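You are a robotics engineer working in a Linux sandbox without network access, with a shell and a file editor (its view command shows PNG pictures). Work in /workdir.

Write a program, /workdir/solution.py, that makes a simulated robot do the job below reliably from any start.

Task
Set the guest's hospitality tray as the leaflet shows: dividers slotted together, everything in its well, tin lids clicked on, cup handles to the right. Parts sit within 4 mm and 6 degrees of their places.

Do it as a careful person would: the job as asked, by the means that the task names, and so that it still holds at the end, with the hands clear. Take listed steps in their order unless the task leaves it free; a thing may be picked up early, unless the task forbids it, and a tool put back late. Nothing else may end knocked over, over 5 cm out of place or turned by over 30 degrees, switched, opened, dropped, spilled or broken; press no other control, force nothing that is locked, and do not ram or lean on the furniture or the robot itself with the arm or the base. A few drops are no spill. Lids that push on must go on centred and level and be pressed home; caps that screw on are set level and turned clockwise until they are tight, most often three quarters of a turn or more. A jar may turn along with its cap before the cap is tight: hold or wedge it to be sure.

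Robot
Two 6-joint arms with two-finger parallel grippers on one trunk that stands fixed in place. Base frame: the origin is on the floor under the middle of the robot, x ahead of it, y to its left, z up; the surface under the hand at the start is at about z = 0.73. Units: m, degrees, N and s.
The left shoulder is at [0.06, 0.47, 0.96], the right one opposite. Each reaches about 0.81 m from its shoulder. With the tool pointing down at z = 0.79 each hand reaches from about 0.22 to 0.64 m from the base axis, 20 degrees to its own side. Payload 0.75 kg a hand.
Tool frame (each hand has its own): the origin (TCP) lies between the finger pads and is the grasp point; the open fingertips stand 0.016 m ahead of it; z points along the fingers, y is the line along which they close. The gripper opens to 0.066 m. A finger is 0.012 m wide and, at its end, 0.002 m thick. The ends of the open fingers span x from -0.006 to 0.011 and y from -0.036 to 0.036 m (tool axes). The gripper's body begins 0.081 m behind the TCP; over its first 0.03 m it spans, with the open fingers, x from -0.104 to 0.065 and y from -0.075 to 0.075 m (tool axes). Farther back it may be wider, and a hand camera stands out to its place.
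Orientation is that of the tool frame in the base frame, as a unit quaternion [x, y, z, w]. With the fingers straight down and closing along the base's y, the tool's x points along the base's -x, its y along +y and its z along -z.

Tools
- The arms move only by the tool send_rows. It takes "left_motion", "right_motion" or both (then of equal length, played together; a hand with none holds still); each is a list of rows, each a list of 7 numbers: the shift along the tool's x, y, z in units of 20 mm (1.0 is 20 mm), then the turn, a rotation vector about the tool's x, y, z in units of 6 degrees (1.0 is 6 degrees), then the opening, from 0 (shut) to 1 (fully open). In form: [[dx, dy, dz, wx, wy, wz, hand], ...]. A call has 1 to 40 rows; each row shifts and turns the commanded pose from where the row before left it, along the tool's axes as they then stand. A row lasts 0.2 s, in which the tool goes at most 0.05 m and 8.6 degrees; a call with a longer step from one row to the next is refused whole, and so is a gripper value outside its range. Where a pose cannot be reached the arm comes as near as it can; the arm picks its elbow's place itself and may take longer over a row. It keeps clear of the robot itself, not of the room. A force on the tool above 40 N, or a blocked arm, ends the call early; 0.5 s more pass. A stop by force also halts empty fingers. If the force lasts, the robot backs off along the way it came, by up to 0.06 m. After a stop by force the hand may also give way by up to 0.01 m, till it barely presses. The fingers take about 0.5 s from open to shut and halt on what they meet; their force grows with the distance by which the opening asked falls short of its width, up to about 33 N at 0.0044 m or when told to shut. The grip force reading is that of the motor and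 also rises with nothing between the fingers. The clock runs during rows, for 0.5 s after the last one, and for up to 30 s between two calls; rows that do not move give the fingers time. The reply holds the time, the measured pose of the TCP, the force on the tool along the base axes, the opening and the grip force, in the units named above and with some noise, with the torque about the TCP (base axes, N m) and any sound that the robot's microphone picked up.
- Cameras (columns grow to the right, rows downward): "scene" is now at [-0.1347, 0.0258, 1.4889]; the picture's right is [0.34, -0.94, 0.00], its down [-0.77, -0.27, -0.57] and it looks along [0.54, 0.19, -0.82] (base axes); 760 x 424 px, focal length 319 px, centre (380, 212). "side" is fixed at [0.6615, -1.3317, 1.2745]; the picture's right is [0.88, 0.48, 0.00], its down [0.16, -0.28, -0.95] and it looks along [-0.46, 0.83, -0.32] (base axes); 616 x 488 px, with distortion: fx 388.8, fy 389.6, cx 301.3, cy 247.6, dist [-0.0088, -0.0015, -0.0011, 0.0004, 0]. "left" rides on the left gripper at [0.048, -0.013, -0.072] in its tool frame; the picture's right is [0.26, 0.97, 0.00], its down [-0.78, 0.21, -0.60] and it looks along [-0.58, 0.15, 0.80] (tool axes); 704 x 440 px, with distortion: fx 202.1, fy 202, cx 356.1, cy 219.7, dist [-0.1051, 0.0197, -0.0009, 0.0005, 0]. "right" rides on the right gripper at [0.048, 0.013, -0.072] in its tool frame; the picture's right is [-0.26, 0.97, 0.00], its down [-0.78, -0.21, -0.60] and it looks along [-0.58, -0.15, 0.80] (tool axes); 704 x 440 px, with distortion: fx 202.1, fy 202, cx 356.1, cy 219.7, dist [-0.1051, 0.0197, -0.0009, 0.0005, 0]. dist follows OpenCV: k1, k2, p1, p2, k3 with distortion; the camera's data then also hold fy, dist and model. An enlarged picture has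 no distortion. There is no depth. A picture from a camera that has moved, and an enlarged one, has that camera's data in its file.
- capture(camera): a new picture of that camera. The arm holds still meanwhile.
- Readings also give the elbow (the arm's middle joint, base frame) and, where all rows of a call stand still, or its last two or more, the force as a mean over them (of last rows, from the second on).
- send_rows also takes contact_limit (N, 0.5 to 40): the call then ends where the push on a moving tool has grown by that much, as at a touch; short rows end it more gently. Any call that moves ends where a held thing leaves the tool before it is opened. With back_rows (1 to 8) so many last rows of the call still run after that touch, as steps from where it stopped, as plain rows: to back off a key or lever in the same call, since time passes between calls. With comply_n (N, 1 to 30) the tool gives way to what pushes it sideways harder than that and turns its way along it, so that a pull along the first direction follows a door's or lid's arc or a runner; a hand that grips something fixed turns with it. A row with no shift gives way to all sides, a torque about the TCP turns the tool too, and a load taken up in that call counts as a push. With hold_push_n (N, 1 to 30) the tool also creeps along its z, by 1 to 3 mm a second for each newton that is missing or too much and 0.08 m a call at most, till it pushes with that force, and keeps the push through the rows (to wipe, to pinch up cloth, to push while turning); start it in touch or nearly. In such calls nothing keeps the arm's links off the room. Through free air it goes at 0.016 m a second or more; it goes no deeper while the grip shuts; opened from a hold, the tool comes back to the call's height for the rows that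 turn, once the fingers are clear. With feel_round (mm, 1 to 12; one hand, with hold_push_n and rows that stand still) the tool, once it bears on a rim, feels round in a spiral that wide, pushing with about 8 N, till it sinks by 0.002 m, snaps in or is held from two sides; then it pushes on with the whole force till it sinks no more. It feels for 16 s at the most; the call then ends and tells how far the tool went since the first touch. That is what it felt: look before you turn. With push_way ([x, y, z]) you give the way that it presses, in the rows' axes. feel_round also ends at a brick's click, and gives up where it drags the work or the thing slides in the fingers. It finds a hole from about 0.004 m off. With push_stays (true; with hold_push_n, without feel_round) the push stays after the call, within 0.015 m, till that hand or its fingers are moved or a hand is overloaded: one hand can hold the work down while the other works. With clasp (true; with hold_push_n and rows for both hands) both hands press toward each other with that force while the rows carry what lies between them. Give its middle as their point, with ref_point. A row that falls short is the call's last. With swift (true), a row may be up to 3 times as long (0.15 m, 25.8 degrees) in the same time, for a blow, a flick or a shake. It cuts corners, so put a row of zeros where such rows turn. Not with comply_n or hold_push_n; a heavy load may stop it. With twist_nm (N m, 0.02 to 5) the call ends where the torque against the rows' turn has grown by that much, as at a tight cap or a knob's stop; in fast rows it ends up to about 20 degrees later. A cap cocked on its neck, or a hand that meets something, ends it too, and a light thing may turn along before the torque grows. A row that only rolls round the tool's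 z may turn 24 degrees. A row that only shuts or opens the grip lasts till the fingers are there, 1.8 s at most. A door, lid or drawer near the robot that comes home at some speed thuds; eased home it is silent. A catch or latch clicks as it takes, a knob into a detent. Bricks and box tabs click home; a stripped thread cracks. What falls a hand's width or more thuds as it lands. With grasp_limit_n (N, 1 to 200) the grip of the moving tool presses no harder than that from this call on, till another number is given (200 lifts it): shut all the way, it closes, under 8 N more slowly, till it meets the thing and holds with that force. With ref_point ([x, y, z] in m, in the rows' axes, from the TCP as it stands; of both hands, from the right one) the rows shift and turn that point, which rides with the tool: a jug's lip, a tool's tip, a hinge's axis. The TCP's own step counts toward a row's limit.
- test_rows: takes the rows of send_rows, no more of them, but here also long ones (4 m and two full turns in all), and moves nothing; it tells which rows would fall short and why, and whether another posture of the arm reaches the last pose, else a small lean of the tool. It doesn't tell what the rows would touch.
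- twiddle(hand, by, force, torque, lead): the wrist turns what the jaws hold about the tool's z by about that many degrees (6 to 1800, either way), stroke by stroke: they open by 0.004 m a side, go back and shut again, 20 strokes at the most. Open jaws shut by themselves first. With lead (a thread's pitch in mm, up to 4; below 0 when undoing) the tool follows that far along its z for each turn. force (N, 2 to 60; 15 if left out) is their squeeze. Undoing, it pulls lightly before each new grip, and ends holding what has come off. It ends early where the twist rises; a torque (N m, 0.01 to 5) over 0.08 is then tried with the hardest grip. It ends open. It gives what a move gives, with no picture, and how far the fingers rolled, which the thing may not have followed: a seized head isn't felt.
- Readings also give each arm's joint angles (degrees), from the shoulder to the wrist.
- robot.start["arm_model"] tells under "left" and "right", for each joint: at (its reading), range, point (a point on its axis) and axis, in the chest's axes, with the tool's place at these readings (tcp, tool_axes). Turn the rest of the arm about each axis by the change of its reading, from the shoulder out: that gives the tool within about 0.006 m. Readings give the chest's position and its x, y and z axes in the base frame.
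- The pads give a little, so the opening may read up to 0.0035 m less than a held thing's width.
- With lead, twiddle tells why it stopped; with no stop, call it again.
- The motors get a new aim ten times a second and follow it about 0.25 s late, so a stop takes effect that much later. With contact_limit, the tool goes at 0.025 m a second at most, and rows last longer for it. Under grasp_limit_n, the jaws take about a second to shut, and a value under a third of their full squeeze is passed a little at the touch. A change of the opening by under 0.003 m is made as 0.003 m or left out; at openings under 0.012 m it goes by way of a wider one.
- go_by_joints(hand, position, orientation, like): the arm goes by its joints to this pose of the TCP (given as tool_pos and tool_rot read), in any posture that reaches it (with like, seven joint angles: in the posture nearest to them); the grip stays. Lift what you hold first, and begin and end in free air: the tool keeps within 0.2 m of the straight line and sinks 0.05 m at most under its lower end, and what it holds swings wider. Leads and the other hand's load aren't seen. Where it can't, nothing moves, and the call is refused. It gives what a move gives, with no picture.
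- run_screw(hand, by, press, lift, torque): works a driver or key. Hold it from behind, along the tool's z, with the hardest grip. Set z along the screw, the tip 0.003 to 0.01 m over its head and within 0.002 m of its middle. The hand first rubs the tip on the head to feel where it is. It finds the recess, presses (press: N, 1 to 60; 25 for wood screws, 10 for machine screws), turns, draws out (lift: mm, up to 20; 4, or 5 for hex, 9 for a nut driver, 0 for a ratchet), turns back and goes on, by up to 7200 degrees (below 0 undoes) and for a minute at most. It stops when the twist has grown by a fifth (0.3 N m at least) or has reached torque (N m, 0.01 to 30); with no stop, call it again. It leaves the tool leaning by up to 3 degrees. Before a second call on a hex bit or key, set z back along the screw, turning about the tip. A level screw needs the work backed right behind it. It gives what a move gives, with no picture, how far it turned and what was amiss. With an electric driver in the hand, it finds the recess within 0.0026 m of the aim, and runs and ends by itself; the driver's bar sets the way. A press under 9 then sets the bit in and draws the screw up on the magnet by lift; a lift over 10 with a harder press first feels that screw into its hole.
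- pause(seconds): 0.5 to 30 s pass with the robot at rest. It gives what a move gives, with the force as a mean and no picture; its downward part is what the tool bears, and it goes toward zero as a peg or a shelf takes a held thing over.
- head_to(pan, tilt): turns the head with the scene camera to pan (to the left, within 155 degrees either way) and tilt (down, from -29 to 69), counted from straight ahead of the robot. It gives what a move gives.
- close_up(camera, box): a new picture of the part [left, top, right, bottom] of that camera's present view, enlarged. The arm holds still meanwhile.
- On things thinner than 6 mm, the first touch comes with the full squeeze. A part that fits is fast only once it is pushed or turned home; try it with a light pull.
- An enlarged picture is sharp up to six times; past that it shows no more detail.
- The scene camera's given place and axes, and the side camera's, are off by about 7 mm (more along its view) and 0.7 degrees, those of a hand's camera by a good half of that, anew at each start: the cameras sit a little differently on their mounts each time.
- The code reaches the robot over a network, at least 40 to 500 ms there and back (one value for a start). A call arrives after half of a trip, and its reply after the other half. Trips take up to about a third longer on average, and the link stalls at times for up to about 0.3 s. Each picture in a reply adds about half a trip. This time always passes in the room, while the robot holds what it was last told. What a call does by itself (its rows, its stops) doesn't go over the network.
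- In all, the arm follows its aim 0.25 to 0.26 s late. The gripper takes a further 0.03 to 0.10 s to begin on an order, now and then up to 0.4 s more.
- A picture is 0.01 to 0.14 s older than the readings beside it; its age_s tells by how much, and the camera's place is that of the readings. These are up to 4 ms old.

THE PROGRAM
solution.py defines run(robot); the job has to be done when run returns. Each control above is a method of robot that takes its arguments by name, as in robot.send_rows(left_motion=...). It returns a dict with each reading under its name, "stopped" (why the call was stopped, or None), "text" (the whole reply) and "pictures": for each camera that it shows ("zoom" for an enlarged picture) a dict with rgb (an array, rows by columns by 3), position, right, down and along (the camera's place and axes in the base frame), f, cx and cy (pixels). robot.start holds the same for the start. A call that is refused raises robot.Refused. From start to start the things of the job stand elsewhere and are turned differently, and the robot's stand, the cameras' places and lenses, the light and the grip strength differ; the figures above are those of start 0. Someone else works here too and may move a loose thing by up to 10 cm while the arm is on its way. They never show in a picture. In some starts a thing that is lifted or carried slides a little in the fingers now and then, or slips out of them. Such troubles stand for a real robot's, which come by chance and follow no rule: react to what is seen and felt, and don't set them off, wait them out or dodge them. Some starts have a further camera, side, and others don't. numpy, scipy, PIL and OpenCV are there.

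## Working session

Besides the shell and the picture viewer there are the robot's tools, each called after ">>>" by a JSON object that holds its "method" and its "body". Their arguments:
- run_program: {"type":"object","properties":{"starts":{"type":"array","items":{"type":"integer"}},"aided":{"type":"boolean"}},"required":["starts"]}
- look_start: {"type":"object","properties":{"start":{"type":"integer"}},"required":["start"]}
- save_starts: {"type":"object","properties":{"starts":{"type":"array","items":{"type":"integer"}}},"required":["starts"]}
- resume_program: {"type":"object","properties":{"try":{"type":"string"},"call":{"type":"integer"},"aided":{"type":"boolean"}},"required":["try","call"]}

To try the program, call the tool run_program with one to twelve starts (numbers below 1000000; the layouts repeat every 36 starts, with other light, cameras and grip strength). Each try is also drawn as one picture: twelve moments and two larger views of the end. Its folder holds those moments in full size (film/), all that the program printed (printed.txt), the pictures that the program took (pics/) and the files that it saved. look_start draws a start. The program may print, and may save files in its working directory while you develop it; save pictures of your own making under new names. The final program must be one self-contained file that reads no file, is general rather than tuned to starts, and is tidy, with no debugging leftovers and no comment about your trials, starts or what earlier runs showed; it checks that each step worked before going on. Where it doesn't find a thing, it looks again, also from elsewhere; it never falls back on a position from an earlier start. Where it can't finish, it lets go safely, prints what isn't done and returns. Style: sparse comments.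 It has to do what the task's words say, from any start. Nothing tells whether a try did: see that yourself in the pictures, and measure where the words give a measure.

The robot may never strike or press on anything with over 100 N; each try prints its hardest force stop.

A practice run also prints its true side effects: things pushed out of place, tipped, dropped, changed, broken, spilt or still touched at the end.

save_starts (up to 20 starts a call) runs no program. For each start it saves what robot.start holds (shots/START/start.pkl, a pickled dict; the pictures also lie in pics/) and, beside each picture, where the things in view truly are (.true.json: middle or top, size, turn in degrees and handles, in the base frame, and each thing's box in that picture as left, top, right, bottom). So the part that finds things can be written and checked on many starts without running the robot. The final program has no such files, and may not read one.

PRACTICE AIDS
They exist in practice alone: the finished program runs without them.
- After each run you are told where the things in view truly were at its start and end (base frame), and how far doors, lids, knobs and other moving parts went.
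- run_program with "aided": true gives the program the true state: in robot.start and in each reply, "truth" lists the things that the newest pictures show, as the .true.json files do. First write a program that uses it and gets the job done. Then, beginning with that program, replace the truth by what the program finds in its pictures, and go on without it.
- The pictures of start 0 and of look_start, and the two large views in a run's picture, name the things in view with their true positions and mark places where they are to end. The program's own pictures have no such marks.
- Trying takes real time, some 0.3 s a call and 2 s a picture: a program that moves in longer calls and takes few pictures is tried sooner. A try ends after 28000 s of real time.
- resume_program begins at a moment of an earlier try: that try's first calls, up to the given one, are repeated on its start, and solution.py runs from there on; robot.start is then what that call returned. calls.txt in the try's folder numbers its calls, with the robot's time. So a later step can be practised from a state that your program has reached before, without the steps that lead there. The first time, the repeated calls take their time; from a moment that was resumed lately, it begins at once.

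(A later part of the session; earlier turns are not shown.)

```bash
cd /workdir && cat src/30_shapes.py src/35_kinds.py
```

```text
# Shapes give the edges that an eye would see. Their measures are in mm, each in its own frame with z up from its foot.
FLOOR, FOAM, RIM, POSTS = 7.55, 14.0, 24.5, 26.0
INNER, OUTER = (172.5, 102.5), (180.0, 110.0)
BLOCK = ((87.1, -99.8, FOAM), (170.2, -3.65, 24.0))
CROSSING, GROOVE = (82.05, 14.3), 2.57
WELLS = {
    "mild capsule": [(107.1, -77.7, 13.54), (149.1, -77.7, 13.54)],
    "strong capsule": [(107.1, -23.7, 13.54), (149.1, -23.7, 13.54)],
    "milk": [(-46.0, -7.75, 13.65), (-46.0, -82.75, 13.65)],
    "green tin": [(-13.0, 59.25, 24.8)],
    "red tin": [(48.0, 59.25, 24.8)],
    "sugar bowl": [(128.0, 59.25, 25.0)],
    "saucer": [(-116.0, -44.75, 29.0), (24.0, -44.75, 29.0)],
    "bottle": [(-140.0, 59.25, 27.78), (-76.0, 59.25, 27.78)],
}


def ring(r, z, step, x=0.0, y=0.0):
    """Points of a level circle, their tangents and their outward directions."""
    a = np.linspace(0, 2 * np.pi, max(12, int(2 * np.pi * r / step)), endpoint=False)
    out = np.stack([np.cos(a), np.sin(a), 0 * a], -1)
    return out * r + (x, y, z), np.cross(UP, out), out


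def line(a, b, step):
    a, b = np.array(a, float), np.array(b, float)
    n = max(1, int(norm(b - a) / step))
    return a + (b - a) * ((np.arange(n) + 0.5) / n)[:, None], np.tile(unit(b - a), (n, 1))


def joined(parts):
    return np.vstack([p[0] for p in parts]), np.vstack([p[1] for p in parts])


def towards(P, eye, z):
    """Where the sight lines from P to the eye pass height z."""
    return P + (eye - P) * (z - P[:, 2:]) / np.maximum(eye[2] - P[:, 2:], 1e-3)


def behind_box(P, eye, lo, hi):
    d = eye - P
    d = np.where(np.abs(d) < 1e-9, 1e-9, d)
    a, b = (np.array(lo) - P) / d, (np.array(hi) - P) / d
    enter, leave = np.minimum(a, b).max(1), np.maximum(a, b).min(1)
    return (enter < leave) & (leave > 0) & (enter < 1)


def corners(lo, hi):
    return np.array([(x, y, z) for x in (lo[0], hi[0]) for y in (lo[1], hi[1]) for z in (lo[2], hi[2])], float)


class Shape:
    level = -1.0

    def outline(self, eye, step):
        P, t = self.edges(eye / MM, step / MM)
        P = P * MM
        return P[P[:, 2] > self.level], t[P[:, 2] > self.level]

    def sunk_to(self, level):
        """The same shape without the edges that a well hides."""
        shape = copy.copy(self)
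        shape.level = level + 0.7 * MM if level > 0.7 * MM else -1.0
        return shape


class TrayShape(Shape):
    """x runs to the guest's right and y away from the guest."""

    size, height = 360 * MM, POSTS * MM
    skin = np.array([(x, y, z) for x in np.linspace(-180, 180, 19) for y in np.linspace(-110, 110, 12) for z in (0, POSTS)]) * MM
    hulls = [skin]

    def edges(self, eye, step):
        (ix, iy), (gx, gy), ((x0, y0, _), (x1, y1, top)) = INNER, CROSSING, BLOCK
        parts, rim = [], []
        for kind, wells in WELLS.items():
            mouth, bottom = (top, FOAM) if "capsule" in kind else (FOAM, FLOOR)
            for x, y, r in wells:
                P, t, _ = ring(r, bottom, step, x, y)
                ok = np.linalg.norm(towards(P, eye, mouth)[:, :2] - (x, y), axis=1) < r - 0.3
                (parts if mouth == FOAM else rim).extend([ring(r, mouth, step, x, y), (P[ok], t[ok])])
        for s in (-1, 1):
            parts += [line((a, gy + s * GROOVE, FOAM), (b, gy + s * GROOVE, FOAM), step) for a, b in ((8 - ix, gx - 4), (gx + 4, ix - 8))]
            parts += [line((gx + s * GROOVE, a, FOAM), (gx + s * GROOVE, b, FOAM), step) for a, b in ((-iy, gy - 4), (gy + 4, iy))]
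            parts += [line((-ix, s * iy, FOAM), (gx, s * iy, FOAM), step), line((s * ix, gy + 12, FOAM), (s * ix, iy, FOAM), step)]
        parts.append(line((-ix, -iy, FOAM), (-ix, gy - 12, FOAM), step))
        P, t = joined(parts)
        ok = ~behind_box(P, eye, (x0 - 1, y0 - 1, FOAM), (x1 + 1, y1 + 1, top))
        block = [(x0, y0, top), (x1, y0, top), (x1, y1, top), (x0, y1, top)]
        P, t = joined([(P[ok], t[ok])] + rim + [line(block[i - 1], block[i], step) for i in range(4)])
        ok = (np.abs(towards(P, eye, RIM)[:, :2]) < np.array(INNER) - 0.5).all(1)
        parts = [(P[ok], t[ok])]
        ox, oy, oz = OUTER[0] - 0.4, OUTER[1] - 0.5, RIM + 0.45
        for s in (-1, 1):
            parts += [line((-ix, s * iy, RIM), (ix, s * iy, RIM), step), line((s * ix, -iy, RIM), (s * ix, iy, RIM), step)]
            if s * eye[1] < oy:
                parts.append(line((-ox, s * oy, oz), (ox, s * oy, oz), step))
            if s * eye[0] < ox:
                parts.append(line((s * ox, -oy, oz), (s * ox, oy, oz), step))
        return joined(parts)


class Turned(Shape):
    """A round thing: its outer profile, the circles and flanks that show as edges, circles seen through a mouth, and a ridged lip."""

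    def __init__(self, profile, circles, flanks=(), sunk=(), lip=None):
        self.profile = np.array(profile, float)
        self.circles = [(*c, 0, 0)[:4] for c in circles]
        self.flanks, self.sunk, self.lip = flanks, sunk, lip
        self.crown = [(lip[0] + side * lip[2], lip[1]) for side in (-1, 1)] if lip else [c[:2] for c in circles if c[1] == circles[-1][1] and c[0] > 9]
        self.radius, self.height = self.profile.max(0) * MM
        self.size = max(2 * self.radius, self.height)
        self.levels = np.unique(np.r_[np.linspace(0, self.profile[-1, 1], 14), self.profile[:, 1]])
        self.skin = np.vstack([ring(r, z, min(r * 0.4, 10))[0] for r, z in self.profile]) * MM
        self.hulls = [self.skin]
        wide = self.levels[self.width(self.levels) > 0.62 * self.radius / MM].max()
        self.tiers = [(0, self.radius, wide * MM), (0, self.width(self.levels[self.levels > wide]).max(initial=0) * MM, self.height)]

    def width(self, z):
        return np.interp(z, self.profile[:, 1], self.profile[:, 0])

    def hides(self, P, eye):
        rise = eye[2] - P[:, 2:]
        s = (self.levels - P[:, 2:]) / np.where(np.abs(rise) < 1e-3, 1e-3, rise)
        Q = P[:, None, :2] + s[..., None] * (eye[:2] - P[:, None, :2])
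        return ((s > 1e-6) & (s < 1) & (np.linalg.norm(Q, axis=-1) < self.width(self.levels) - 0.25)).any(1)

    def edges(self, eye, step):
        parts = []
        for r, z, round_r, round_z in self.circles:
            P, t, out = ring(r, z, step)
            facing = ((eye - P) * out).sum(1)
            # Seen from near by, a rounded edge is sharp only where it is the outline.
            ok = ~self.hides(P, eye) & ((facing * round_z <= 0) | (step > 1.4 * round_r))
            a = np.arctan2(np.abs(facing), abs(eye[2] - z))[:, None]
            parts.append(((P + out * round_r * (np.cos(a) - 1) + UP * round_z * (np.sin(a) - 1))[ok], t[ok]))
        far, way = np.hypot(*eye[:2]), np.arctan2(eye[1], eye[0])
        for z0, z1 in self.flanks:
            n = max(2, int((z1 - z0) / step / 1.3))
            z = z0 + (z1 - z0) * (np.arange(n) + 0.5) / n
            r, slope = self.width(z), (self.width(z + 0.3) - self.width(z - 0.3)) / 0.6
            c = (r + slope * (eye[2] - z)) / max(far, 1e-3)
            z, r, slope, c = (v[np.abs(c) < 0.95] for v in (z, r, slope, c))
            for side in (-1, 1):
                a = way + side * np.arccos(c)
                P = np.stack([r * np.cos(a), r * np.sin(a), z], -1)
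                ok = ~self.hides(P, eye)
                parts.append((P[ok], unit(np.cross(np.stack([np.cos(a), np.sin(a), -slope], -1), eye - P))[ok]))
        for r, z, mouth, top in self.sunk:
            P, t, _ = ring(r, z, step)
            ok = (np.linalg.norm(towards(P, eye, top)[:, :2], axis=1) < mouth - 0.3) & (eye[2] > top)
            parts.append((P[ok], t[ok]))
        if self.lip:
            r, z, half, crest = self.lip
            P, t, out = ring(r, z, step)
            facing = ((eye - P) * out).sum(1)
            for side in (-1, 1):
                behind_crest = -side * facing * crest > (eye[2] - z) * half
                ok = (eye[2] > z + 2) | (facing > 0)
                parts.append(((P + np.where(behind_crest[:, None], UP * crest, out * side * half))[ok], t[ok]))
        return joined(parts)


class Cup(Turned):
    """A round thing with a handle, a bent rod on the side of x."""

    HANDLE = np.insert([(28, 47.2), (38.53, 47.76), (42.62, 45.83), (44.39, 41.76), (44.64, 32.72), (42.24, 29.08), (27, 22.23)], 1, 0, 1)
    ROD = 3.09

    def __init__(self, *arguments):
        super().__init__(*arguments)
        rod = np.vstack([self.HANDLE + self.ROD * d for d in np.vstack([np.eye(3), -np.eye(3)])]) * MM
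        self.hulls, self.skin = [self.skin, rod], np.vstack([self.skin, rod])
        self.tiers += [(x * MM, 6 * MM, 52 * MM) for x in (33, 39, 45)]

    def handle(self, eye, step):
        P, t = joined([line(a, b, step / 1.5) for a, b in zip(self.HANDLE, self.HANDLE[1:])])
        side = unit(np.cross(t, eye - P)) * self.ROD
        E, t = np.vstack([P + side, P - side]), np.vstack([t, t])
        sight = unit(eye - E)
        apart = np.linalg.norm(np.cross(P[None] - E[:, None], sight[:, None]), axis=-1).min(1)
        ok = ~self.hides(E, eye) & (apart > 0.85 * self.ROD)
        return E[ok], t[ok]

    def edges(self, eye, step):
        return joined([super().edges(eye, step), self.handle(eye, step)])


class Divider(Shape):
    """A board along x with a slot from its upper or lower edge; it may stand in a holder (length, width, height)."""

    def __init__(self, length, slot, slot_up, holder=None):
        self.size, self.radius, self.height = length * MM, length / 2 * MM, 34 * MM
        self.slot, self.slot_up = slot, slot_up
        half, a, b = length / 2, slot - GROOVE, slot + GROOVE
        notch = [(b, 34), (b, 17), (a, 17), (a, 34)] if slot_up else [(b, 0), (b, 17), (a, 17), (a, 0)]
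        face = [(half, 0), (half, 34), *notch, (-half, 34), (-half, 0)] if slot_up else [(half, 34), (half, 0), *notch, (-half, 0), (-half, 34)]
        self.lines = [((p[0], y, p[1]), (q[0], y, q[1])) for y in (-2, 2) for p, q in zip(face, face[1:] + face[:1])]
        self.lines += [((x, -2, z), (x, 2, z)) for x, z in face]
        bridge = (0, 17) if slot_up else (17, 34)
        self.boxes = [((-half, -2, 0), (a, 2, 34)), ((b, -2, 0), (half, 2, 34)), ((-half, -2, bridge[0]), (half, 2, bridge[1]))]
        self.hulls = [corners((x, -2, 0), (x + length / 10, 2, 34)) * MM for x in np.arange(10) * length / 10 - half]
        self.skin = np.array([(x, y, z) for x in np.linspace(-half, half, 24) for y in (-2, 2) for z in (0, 34)]) * MM
        if holder:
            x, y, z = holder[0] / 2, holder[1] / 2, holder[2]
            self.boxes.append(((-x, -y, -4), (x, y, z)))

    def notch(self):
        """The same board with only its slot's edges."""
        part = copy.copy(self)
        part.lines, part.size = [(a, b) for a, b in self.lines if max(abs(a[0] - self.slot), abs(b[0] - self.slot)) < 4], 20 * MM
        return part

    def edges(self, eye, step):
        # Edges across the length are few, so they are sampled more closely.
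        P, t = joined([line(a, b, step if a[0] != b[0] else step / 3) for a, b in self.lines])
        ok = ~np.any([behind_box(P, eye, np.add(lo, 0.02), np.subtract(hi, 0.02)) for lo, hi in self.boxes], 0)
        return P[ok], t[ok]


class Sheet(Shape):
    """The leaflet: it rises along z from the middle of its lower edge, and x points behind it."""

    size, height, half, lean = 420 * MM, 297 * MM, 210 * MM, 27 * DEG
    skin = corners((0, -half, 0), (0, half, height))

    def edges(self, eye, step):
        y, z = self.half / MM, self.height / MM
        return joined([line((0, -y, 0), (0, y, 0), step), line((0, -y, 0), (0, -y, z), step), line((0, y, 0), (0, y, z), step)])


class Fingers(Shape):
    """The fingers in the tool's frame."""

    size = 30 * MM
    BULK = [(7.8, 0, 16.7), (-1.7, 0, 16.3), (-13, 3, -15), (7.8, 2.4, 16.7), (12.9, 12.8, -8), (-24, 5, -55), (9, 30, -27),
            (19, 32, -40), (21, 33, -49), (15, 34, -56), (-17, 6, -60)]
    BASE = corners((-17, 6, -90), (21, 36, -50))

    def __init__(self, opening):
        self.half = opening / 2 / MM
        self.hulls = [(np.array(part) + (0, self.half, 0)) * (1, s, 1) * MM for part in (self.BULK, self.BASE) for s in (-1, 1)]

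    def edges(self, eye, step):
        a, b, c, d, e = np.array([(7.79, 0.26, 16.73), (-1.71, 0.08, 16.32), (-12.99, 3.21, -15), (12.88, 12.79, -8), (7.79, 2.39, 16.73)]) + (0, self.half, 0)
        return joined([line((p + (q - p) * 0.1) * (1, s, 1), (p + (q - p) * 0.92) * (1, s, 1), norm(q - p) / n)
                       for s in (-1, 1) for p, q, n in ((a, b, 12), (b, c, 24), (e, d, 24))])


class Kind:
    """A sort of part: its shape, a ring (radius, height) that shows its colour, and its grip (height, width, force)."""

    def __init__(self, name, shape, ring=None, colour=None, grip=None, loose=1.0):
        self.name, self.shape, self.ring, self.colour, self.loose = name, shape, ring, colour, loose * MM
        self.round = type(shape) is Turned
        if grip:
            self.grip_height, self.grip_width, self.grip_force = grip[0] * MM, grip[1] * MM, grip[2]


def portion(foot, waist, top, height):
    rings, flange = [(r, height) for r in (top, 11.27, 9.97, 4.47)], height - 1.7
    return Turned([(foot, 0), (waist, flange - 0.01), (16.02, flange), (16.02, height)], [(foot, 0.8), (16.02, flange), *rings], [(2, flange - 2)])


CAPSULE, MILK = portion(11.45, 12.88, 16.02, 28.75), portion(12.4, 14.18, 15.5, 26.6)
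TIN = Turned([(24.07, 0), (24.07, 49.7), (22.53, 50.05), (22.53, 59.75)],
             [(24.07, 1), (24.07, 49.7), (22.53, 50.07), (22.53, 59.75, 2.2, 2.2), (21.38, 59.751)], [(2, 48), (52, 57)])
LID = Turned([(24.03, 0), (24.03, 14.87)], [(24.03, 0), (24.03, 14.87, 1.76, 1.76)], [(1, 13)])
BOWL = Turned([(24.12, 0), (24.22, 8.22), (28.12, 23.71), (28.0, 45.7)], [(24.12, 1.03)], [(2, 7), (11, 21), (26, 43)],
              [(21.03, 4.7, 24.98, 45.7)], (26.54, 45.76, 1.57, 1.14))
BOWL_LID = Turned([(23, 0), (23, 6.3), (28.07, 6.31), (28.07, 9.26), (6.7, 13.3), (7.5, 27.6)],
                  [(7.5, 27.6, 2.7, 2.7), (28.07, 6.32), (28.07, 9.26, 1.2, 1.2)], [(15, 25)])
SAUCER = Turned([(28, 0), (28, 7), (53.3, 18), (53.3, 19.7)], [(53.3, 18), (53.3, 19.7)], [], [(22.35, 11.7, 53.3, 19.7), (20.9, 7.7, 22.35, 11.7)])
CUP_LINES = ([(18.7, 0), (20.55, 5), (24.86, 11), (26.8, 20), (29, 35), (29.44, 56)], [(18.7, 0)], [(6, 54)],
             [(16.73, 5.7, 26.32, 56)], (27.88, 56, 1.56, 1.14))
CUP = Cup(*CUP_LINES)
BODIES = {CUP: Turned(*CUP_LINES)}
BOTTLE = Turned([(27.4, 0), (27.4, 95), (22.5, 115), (13, 130), (13, 139.39), (15.55, 139.4), (15.55, 156.3)],
                [(27.4, 0, 4.4, -4.4), (27.4, 36.2), (27.4, 44.9), (27.4, 78.2), (15.55, 139.4), (15.55, 156.3, 2.4, 2.4)], [(5, 128), (140, 153)])
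WHITE, BLUE, WOOD = (0.0, 0.02), (-0.42, -0.58), (0.25, 0.47)
KINDS = {kind.name: kind for kind in [
    Kind("tray", TrayShape()),
    Kind("long divider", Divider(342, CROSSING[0], True), grip=(27, 4, 40), loose=0.55),
    Kind("short divider", Divider(202, CROSSING[1], False), grip=(27, 4, 40), loose=0.55),
    Kind("mild capsule", CAPSULE, (13.6, 28.75), (0.45, 0.62), (25, 32, 14), 2.0),
    Kind("strong capsule", CAPSULE, (13.6, 28.75), (0.35, -0.5), (25, 32, 14), 2.0),
    Kind("milk", MILK, (13.3, 26.6), BLUE, (23, 32, 14), 1.3),
    Kind("green tin", TIN, (24.07, 45), (-0.45, -0.05), (42, 48, 25), 0.9),
    Kind("red tin", TIN, (24.07, 45), (0.6, 0.35), (42, 48, 25), 0.9),
    Kind("sugar bowl", BOWL, (26.4, 45.7), WHITE, (38, 56, 25), 1.1),
    Kind("green lid", LID, (15, 14.87), (-0.55, -0.05), (11.5, 48, 20), 0.8),
    Kind("red lid", LID, (15, 14.87), (0.72, 0.35), (11.5, 48, 20), 0.8),
    Kind("sugar lid", BOWL_LID, (22, 10.2), WHITE, (23, 15, 25), 1.8),
    Kind("saucer", SAUCER, (42, 19.7), WHITE, (18, 3.3, 30), 1.0),
    Kind("cup", CUP, (28, 56), WHITE, (46, 59, 25), 2.0),
    Kind("bottle", BOTTLE, (9, 156.3), BLUE, (149, 31, 40), 0.7)]}
HOLDERS = {"long divider": (220, 35, 10), "short divider": (130, 35, 10)}


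class Thing:
    """A part as far as it is known; `seat` is its place on the tray once it is there."""

    def __init__(self, kind, T, cov, shape=None):
        self.kind, self.T, self.cov, self.shape = kind, T, cov, shape or kind.shape
        self.seat, self.hidden = None, 0.0

    @property
    def middle(self):
        return apply(self.T, (0, 0, self.shape.height / 2))
```

```bash
cd /workdir && cat src/40_arm.py
```

```text
class Trouble(Exception):
    """A step did not work; the state of the job has to be looked at again."""


class Stuck(Trouble):
    """A thing cannot be brought to its place in the way that was chosen."""


def turn_z(a):
    c, s, o = np.cos(a), np.sin(a), np.zeros_like(a)
    return np.moveaxis(np.array([[c, -s, o], [s, c, o], [o, o, o + 1]]), (0, 1), (-2, -1))


def turn_y(a):
    c, s, o = np.cos(a), np.sin(a), np.zeros_like(a)
    return np.moveaxis(np.array([[c, o, s], [o, o + 1, o], [-s, o, c]]), (0, 1), (-2, -1))


def hand_down(yaw, lean=0.0):
    """The tool pointing down, leaning by so much towards the side away from its camera, which is the side of yaw."""
    return rot((0, 0, yaw)) @ rot((0, np.pi - lean, 0))


class Chain:
    """Kinematics in plain angles: waist, shoulder from upright, elbow from straight, and the wrist's roll, pitch, roll."""

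    USED = [0, 1, 3, 4, 5, 6]

    def __init__(self, model, chest):
        at, limits = (np.radians(model[k])[self.USED] for k in ("at", "range"))
        points, axes = np.array(model["point"])[self.USED] + chest, unit(np.array(model["axis"])[self.USED])
        T = pose(np.add(model["tcp"], chest), square(np.array(model["tool_axes"]).T))

        def off_axis(p, i):
            return norm(np.cross(p - points[i], axes[i]))

        self.base = np.r_[points[0, :2], points[1, 2]]
        self.upper, self.hand = off_axis(self.base, 2), off_axis(T[:3, 3], 4)
        self.fore = off_axis(T[:3, 3] - self.hand * T[:3, 2], 2)
        self.reach, self.roll = self.upper + self.fore, 0.0
        q = self.solve(T)
        self.sign = np.sign((self.forward(q)[1][3:].T * axes).sum(1))
        self.zero = at - self.sign * q
        self.low, self.high = np.sort((limits - self.zero[:, None]) * self.sign[:, None]).T
        self.roll = (self.low[5] + self.high[5]) / 2

    def forward(self, q):
        """The tool's pose and its Jacobian."""
        R, p, origins, axes = np.eye(3), self.base, [], []
        for a, k, length in zip(q, (2, 1, 1, 2, 1, 2), (0, self.upper, self.fore, 0, self.hand, 0)):
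            origins.append(p)
            axes.append(R[:, k])
            R = R @ rot(np.eye(3)[k] * a)
            p = p + R[:, 2] * length
        return pose(p, R), np.vstack([np.cross(axes, p - np.array(origins)).T, np.array(axes).T])

    def links(self, q):
        """The elbow's and the wrist's places and the tool's pose, for one set of angles or many."""
        R = turn_z(q[..., 0]) @ turn_y(q[..., 1])
        elbow = self.base + R[..., 2] * self.upper
        R = R @ turn_y(q[..., 2])
        wrist = elbow + R[..., 2] * self.fore
        T = np.zeros(q.shape[:-1] + (4, 4))
        T[..., :3, :3] = R @ turn_z(q[..., 3]) @ turn_y(q[..., 4]) @ turn_z(q[..., 5])
        T[..., :3, 3], T[..., 3, 3] = wrist + T[..., :3, 2] * self.hand, 1
        return elbow, wrist, T

    def solve(self, T):
        """Joint angles for one pose or many; the elbow comes out straight where the pose is too far."""
        w = T[..., :3, 3] - self.hand * T[..., :3, 2] - self.base
        far = np.linalg.norm(w, axis=-1)
        waist = np.arctan2(w[..., 1], w[..., 0])
        elbow = np.arccos(np.clip((far ** 2 - self.upper ** 2 - self.fore ** 2) / (2 * self.upper * self.fore), -1, 1))
        shoulder = np.arccos(w[..., 2] / far) - np.arctan2(self.fore * np.sin(elbow), self.upper + self.fore * np.cos(elbow))
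        R = np.swapaxes(turn_z(waist) @ turn_y(shoulder + elbow), -1, -2) @ T[..., :3, :3]
        roll = self.roll + wrap(np.arctan2(R[..., 2, 1], -R[..., 2, 0]) - self.roll)
        return np.stack([waist, shoulder, elbow, np.arctan2(R[..., 1, 2], R[..., 0, 2]), np.arccos(np.clip(R[..., 2, 2], -1, 1)), roll], -1)

    def room(self, q):
        """How far, in radians, the angles keep from their limits, a straight or folded elbow and a straight wrist."""
        to_limits = np.minimum(q - self.low, self.high - q).min(-1) - 1.5 * DEG
        return np.minimum.reduce([to_limits, q[..., 2] - 14 * DEG, 136 * DEG - q[..., 2], q[..., 4] - 14 * DEG, 100 * DEG - np.abs(q[..., 3])])

    def levers(self, q):
        """Gravity's lever about each joint."""
        fore = self.fore * np.sin(q[..., 1] + q[..., 2])
        hand = self.hand / 2 * np.sin(q[..., 1] + q[..., 2] + q[..., 4])
        return np.stack([0 * fore, self.upper * np.sin(q[..., 1]) + fore + hand, fore + hand, 0 * fore, hand, 0 * fore], -1)


class Play:
    """How far a joint's aim has to lead it before friction lets it turn; it is learnt as the arm moves.

    Each joint has a dead band with a middle and a half width. Both have a fixed part, a part that grows with
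    gravity's lever, and a part that holds only nearby."""

    GUESS = np.array([[0, 0, 0.19, 0], [-1.4, -3, 1.2, 1.6], [-0.37, -1, 0.5, 0.8], [0, 0, 0.17, 0], [-0.05, 0, 0.28, 0], [0, 0, 0.22, 0]]) * DEG
    DOUBT = np.array([[0.05, 0, 0.1, 0], [0.4, 1.5, 0.4, 1], [0.3, 1.5, 0.2, 1], [0.05, 0, 0.1, 0], [0.1, 1, 0.1, 0.5], [0.05, 0, 0.1, 0]]) * DEG
    NEARBY = np.array([[0.02, 0.02], [0.1, 0.08], [0.08, 0.07], [0.03, 0.03], [0.04, 0.04], [0.02, 0.02]]) * DEG
    NOISE = np.array([0.05, 0.1, 0.18, 0.1, 0.17, 0.15]) * DEG

    def __init__(self, chain):
        self.chain, self.x = chain, np.c_[self.GUESS, np.zeros((6, 2))]
        self.P = np.array([np.diag(row ** 2) for row in np.c_[self.DOUBT, self.NEARBY]])

    def terms(self, q, way):
        lever, way = self.chain.levers(q) - (0, 0.5, 0.3, 0, 0, 0), way * np.ones(6)
        return np.stack([np.ones(6), lever, way, way * lever, np.ones(6), way], -1)

    def lead(self, q, way):
        return q + (self.terms(q, way) * self.x).sum(1)

    def fade(self, keep):
        self.x[:, 4:] *= keep
        self.P[:, 4:] *= keep
        self.P[:, :, 4:] *= keep
        self.P[:, [4, 5], [4, 5]] += (1 - keep ** 2) * self.NEARBY ** 2

    def learn(self, start, q, aim, way):
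        """Takes in where the joints came to rest after they were sent these ways."""
        miss = aim - self.lead(q, way)
        stuck = (q - start) * way < 0.02 * DEG
        for j in np.flatnonzero((way != 0) & ~(stuck & (miss * way < 0))):
            H = self.terms(q, way)[j]
            S = H @ self.P[j] @ H + self.NOISE[j] ** 2
            K = self.P[j] @ H / S
            self.x[j] += K * np.clip(miss[j], -3 * np.sqrt(S), 3 * np.sqrt(S))
            self.P[j] -= np.outer(K, K) * S


class Arm:
    """One arm. It learns from its camera where its hand truly is, and makes up for the friction of its joints."""

    # Unknowns: joint offsets, sag, the world's shift, the hand's shift on the wrist, and an error that holds only nearby.
    OFFSET, SAG, WORLD, WRIST, NEARBY = (slice(6 * i, 6 * i + 6) for i in range(5))
    NEARBY_COV = spread(0.35, 0.1)
    STIFFNESS = np.array([90.0, 200.0, 200.0, 25.0, 70.0, 8.0])
    SCATTER = np.array([0.07, 0.1, 0.15, 0.1, 0.09, 0.09]) * DEG

    def __init__(self, link, name):
        self.link, self.name = link, name
        start = link.robot.start
        self.chain = Chain(start["arm_model"][name], np.array(start["chest position"]))
        self.x = np.zeros(30)
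        self.P = block_diag(np.diag((np.array([1.2, 0.7, 0.7, 2.8, 2.0, 2.8]) * DEG) ** 2), np.eye(6) * (1.5 * DEG) ** 2,
                            spread(7, np.array([0.15, 0.15, 0.8])), spread(0.4, 0.4), self.NEARBY_COV)
        self.q = self.angles(start)
        self.play, self.aim, self.opening = Play(self.chain), None, 1.0
        self.held, self.hold, self.hold_cov = None, None, None
        self.mount, self.lens = None, None

    @property
    def width(self):
        return self.link.state[self.name + "_gripper_width"]

    @property
    def force(self):
        return np.array(self.link.state[self.name + "_wrist_force"])

    @property
    def pose(self):
        return self.truly(self.q)

    def angles(self, state):
        q = (np.radians(state[self.name + "_joint angles"])[Chain.USED] - self.chain.zero) * self.chain.sign
        read = pose(state[self.name + "_tool_pos"], Rotation.from_quat(state[self.name + "_tool_rot"]).as_matrix())
        T, J = self.chain.forward(q)
        w = np.array([20000, 20000, 20000, 1700, 1700, 1700])
        return q + np.linalg.lstsq(np.vstack([J * w[:, None], 2000 * np.eye(6)]), np.r_[gap(read, T) * w, np.zeros(6)], rcond=None)[0]

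    def moved_to(self, q):
        far = norm((q - self.q) * (0.5, 0.5, 0.4, 0.2, 0.2, 0.05))
        keep = np.exp(-far / 0.08)
        self.play.fade(np.exp(-far / 0.1))
        self.x[self.NEARBY] *= keep
        self.P[self.NEARBY] *= keep
        self.P[:, self.NEARBY] *= keep
        self.P[self.NEARBY, self.NEARBY] += (1 - keep ** 2) * self.NEARBY_COV
        self.q = q

    def frames(self):
        world = pose(MIDDLE) @ nudge(np.eye(4), self.x[self.WORLD]) @ pose(-MIDDLE)
        return world, nudge(np.eye(4), self.x[self.WRIST])

    def truly(self, q):
        world, wrist = self.frames()
        T = world @ self.chain.links(q + self.x[self.OFFSET] + self.x[self.SAG] * self.chain.levers(q))[2] @ wrist
        T[..., :3, 3] += self.x[self.NEARBY][:3]
        T[..., :3, :3] = rot(self.x[self.NEARBY][3:]) @ T[..., :3, :3]
        return T

    def joints(self, T):
        """The readings at which the hand is truly at T (one pose or many)."""
        world, wrist = self.frames()
        T = np.array(T, float)
        T[..., :3, 3] -= self.x[self.NEARBY][:3]
        T[..., :3, :3] = rot(-self.x[self.NEARBY][3:]) @ T[..., :3, :3]
        q = self.chain.solve(inv(world) @ T @ inv(wrist)) - self.x[self.OFFSET]
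        return q - self.x[self.SAG] * self.chain.levers(q - self.x[self.SAG] * self.chain.levers(q))

    def room(self, q):
        return np.minimum(self.chain.room(q), q[..., 2] + self.x[2] - 14 * DEG)

    def within_reach(self, T):
        """Joint angles for poses, each drawn towards the shoulder as far as it must be."""
        inward = unit((self.chain.base - T[:, :3, 3] + self.chain.hand * T[:, :3, 2]) * (1, 1, 0))
        tries = np.repeat(T[:, None], 60, 1)
        tries[..., :3, 3] += inward[:, None] * (np.arange(60) * 2 * MM)[:, None]
        q = self.joints(tries)
        return q[np.arange(len(T)), np.minimum(self.room(q), -1e-9).argmax(1)]

    def sensitivity(self):
        """How the hand's pose changes with the unknowns."""
        T, J = self.chain.forward(self.q + self.x[self.OFFSET])
        return np.hstack([J, J * self.chain.levers(self.q), carry(T[:3, 3] - MIDDLE), block_diag(T[:3, :3], T[:3, :3]), np.eye(6)])

    def learn(self, H, S, fit, seen):
        """Takes in that a thing, expected with covariance S, was seen shifted by `seen`."""
        K = self.P @ H.T @ np.linalg.inv(S)
        self.x = self.x + K @ seen
        self.P = self.P - K @ (S - fit.cov) @ K.T

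    @contextlib.contextmanager
    def strained(self):
        """While the arm bears on something it bends, and what its camera shows then holds only for that moment."""
        x, P = self.x.copy(), self.P.copy()
        self.P[self.NEARBY, self.NEARBY] += spread(np.array([1, 1, 2]), 0.3)
        try:
            yield
        finally:
            self.x, self.P = x, P

    def move(self, name, **arguments):
        reply = self.link.call(name, **arguments)
        if reply["stopped"]:
            self.aim = None
            raise Trouble(f"the {self.name} arm was stopped: {reply['stopped']}")

    def rows(self, aims, **options):
        """Moves the commanded pose through these joint angles, one row each where the step allows it."""
        rows, at = [], self.chain.forward(self.q if self.aim is None else self.aim)[0]
        for q in aims:
            d = gap(self.chain.forward(q)[0], at)
            n = int(max(norm(d[:3]) / 0.045, norm(d[3:]) / (8 * DEG))) + 1
            for _ in range(n):
                rows.append([*(at[:3, :3].T @ d[:3] / n / 0.02), *(at[:3, :3].T @ d[3:] / n / (6 * DEG)), self.opening])
                at = nudge(at, d / n)
        for i in range(0, len(rows), 40):
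            self.move("send_rows", **{self.name + "_motion": np.array(rows[i:i + 40]).tolist()}, **options)
        self.aim = aims[-1]

    def go(self, aim):
        """Sets the joints' aims exactly; for short ways only."""
        aim = np.clip(aim, self.chain.low + 0.05 * DEG, self.chain.high - 0.05 * DEG)
        aim[2] = max(aim[2], 4 * DEG)
        T, like = self.chain.forward(aim)[0], np.insert(np.degrees(self.chain.zero + self.chain.sign * aim), 2, 0)
        try:
            self.move("go_by_joints", hand=self.name, position=T[:3, 3].tolist(), like=like.tolist(),
                      orientation=Rotation.from_matrix(T[:3, :3]).as_quat().tolist())
            self.aim = aim
        except self.link.robot.Refused:
            self.rows([aim])

    def relax(self):
        self.go(self.play.lead(self.q, 0))

    def step(self, q, free=True):
        """A short move to joint angles. The play is taken up first, so that the joints start together."""
        way = np.sign(q - self.q) * (np.abs(q - self.q) > 0.02 * DEG)
        ready, centre = self.play.lead(self.q, way), self.play.lead(self.q, 0)
        if self.aim is None or ((ready - self.aim) * way > np.array([0.5, 0.5, 0.5, 0.7, 0.7, 0.5]) * DEG).any():
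            self.go(ready - np.minimum(np.abs(ready - centre), 0.25 * DEG) * way)
        start = self.q
        self.go(self.play.lead(q, way))
        if free and norm(gap(self.truly(q), self.pose)[:3]) > 0.01:
            self.relax()
            raise Trouble(f"the {self.name} arm has met something")
        if free:
            self.play.learn(start, self.q, self.aim, way)

    def sweep(self, path):
        """Takes the joints through a path, one row for each of its points."""
        if self.aim is None:
            self.relax()
        ways = np.tanh(np.diff(np.vstack([self.q, path]), axis=0) / (0.04 * DEG))
        if len(path) > 1:
            self.rows([self.play.lead(q, way) for q, way in zip(path[:-1], ways)])
        self.step(path[-1])

    def straight(self, T, stride=0.012, free=True):
        start = self.pose
        d = gap(T, start)
        n = int(max(norm(d[:3]) / stride, norm(d[3:]) / (5 * DEG))) + 1
        for k in range(1, n + 1):
            self.step(self.within_reach(nudge(start, d * k / n)[None])[0], free)

    def correction(self, T, point, allowed):
        """The joints' step towards T. It uses only joints that do more good than their own scatter does harm.

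        The miss is measured at `point`, a frame in the tool, against what is allowed there (mm and degrees)."""
        now = self.pose
        at = now @ point
        W = block_diag(at[:3, :3].T, at[:3, :3].T) / (np.array(allowed) * np.repeat([MM, DEG], 3))[:, None]
        miss = W @ gap(T @ point, at)
        J = W @ carry(at[:3, 3] - now[:3, 3]) @ self.chain.forward(self.q + self.x[self.OFFSET])[1]
        harm = ((J * self.SCATTER) ** 2).sum(0)
        best, step = miss @ miss, np.zeros(6)
        for subset in range(1, 64):
            use = (subset >> np.arange(6) & 1).astype(bool)
            d = np.linalg.solve(J[:, use].T @ J[:, use] + np.eye(use.sum()) * 10, J[:, use].T @ miss)
            cost = norm(miss - J[:, use] @ d) ** 2 + 0.7 * harm[use].sum()
            if cost < best:
                best, step = cost, np.zeros(6)
                step[use] = d
        return step, norm(miss)

    def settle(self, T, point, allowed, tries=5):
        for _ in range(tries):
            step, miss = self.correction(T, point, allowed)
            if miss < 1.3 or not step.any():
                break
            self.step(self.q + step)

    def grip(self, width, force=None):
        """Sets the fingers while the arm rests."""
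        self.opening = float(np.clip(width / SPAN, 0, 1))
        rows = [[0, 0, 0, 0, 0, 0, self.opening]] * (6 if force else 2)
        self.link.call("send_rows", **{self.name + "_motion": rows}, **({"grasp_limit_n": force} if force else {}))

    def push(self, force):
        """Bears down with a force, by aiming each joint ahead as far as its spring needs."""
        twist = self.chain.forward(self.q)[1][2] * -force
        self.go(self.play.lead(self.q, np.tanh(twist / 0.3)) + twist / self.STIFFNESS)

    def picture(self):
        """A picture of the hand's camera, with the fingers marked as blind. The first ones show where the camera sits."""
        view = View(self.link.call("capture", camera=self.name)["pictures"][self.name])
        if self.mount is None:
            told = inv(self.chain.forward(self.q)[0]) @ view.told
            fit = locate(Fingers(self.width), np.eye(4), spread(np.array([3.5, 3.5, 5]), 0.35), [(view, told, None)], keep=5)
            if not fit.good(0.7):
                raise Trouble(f"the {self.name} camera does not show its fingers")
            self.mount, self.lens = inv(fit.T) @ told, view
        return self.blinded(view)

    def enlarged(self, points, margin=8):
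        """A close-up of these points."""
        uv = self.lens.pixels(apply(inv(self.pose @ self.mount), points))
        zoom = View(self.link.call("close_up", camera=self.name, box=self.lens.box(uv, margin))["pictures"]["zoom"])
        return self.blinded(zoom)

    def blinded(self, view):
        view.T = self.pose @ self.mount
        for hull in Fingers(self.width).hulls:
            view.cover(view.blind, apply(inv(self.mount), hull), view.f[0] / 50)
        return view


class Link:
    """The way to the robot; it keeps the newest readings."""

    def __init__(self, robot):
        self.robot, self.state, self.arms = robot, robot.start, []
        self.arms = [Arm(self, name) for name in ("left", "right")]

    def call(self, name, **arguments):
        reply = getattr(self.robot, name)(**arguments)
        if "left_tool_pos" in reply:
            self.state = reply
            for arm in self.arms:
                arm.moved_to(arm.angles(reply))
        return reply

    def panorama(self, points, f=1280):
        """Close-ups of the scene camera, joined into one sharp picture that shows these points."""
        whole = self.call("capture", camera="scene")["pictures"]["scene"]
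        view = View(whole)
        size, k = np.array([view.w, view.h]), f / view.f[0]
        tile = np.rint(size / k).astype(int)
        uv = view.project(points)
        count = np.ceil(np.ptp(uv, axis=0) / (tile - 2) - 0.1).clip(1, size // tile).astype(int)
        span = count * (tile - 2) + 2
        corner = np.clip((uv.min(0) + uv.max(0) - span) / 2, 0, size - span).astype(int)
        centre = (view.c + 0.5 - corner) * k
        rgb = np.zeros((int(span[1] * k), int(span[0] * k), 3), np.uint8)
        for at in np.ndindex(*count):
            low = corner + np.array(at) * (tile - 2)
            part = View(self.call("close_up", camera="scene", box=[*low.tolist(), *(low + tile).tolist()])["pictures"]["zoom"])
            M = np.c_[np.diag(f / part.f), centre - 0.5 - part.c * f / part.f]
            shown = cv2.warpAffine(np.ones((part.h, part.w), np.uint8), M, rgb.shape[1::-1], flags=cv2.INTER_NEAREST) > 0
            rgb[shown] = cv2.warpAffine(part.rgb, M, rgb.shape[1::-1], flags=cv2.INTER_CUBIC, borderMode=cv2.BORDER_REPLICATE)[shown]
        return View(dict(whole, rgb=rgb, f=f, fy=f, cx=centre[0], cy=centre[1], dist=None))
```

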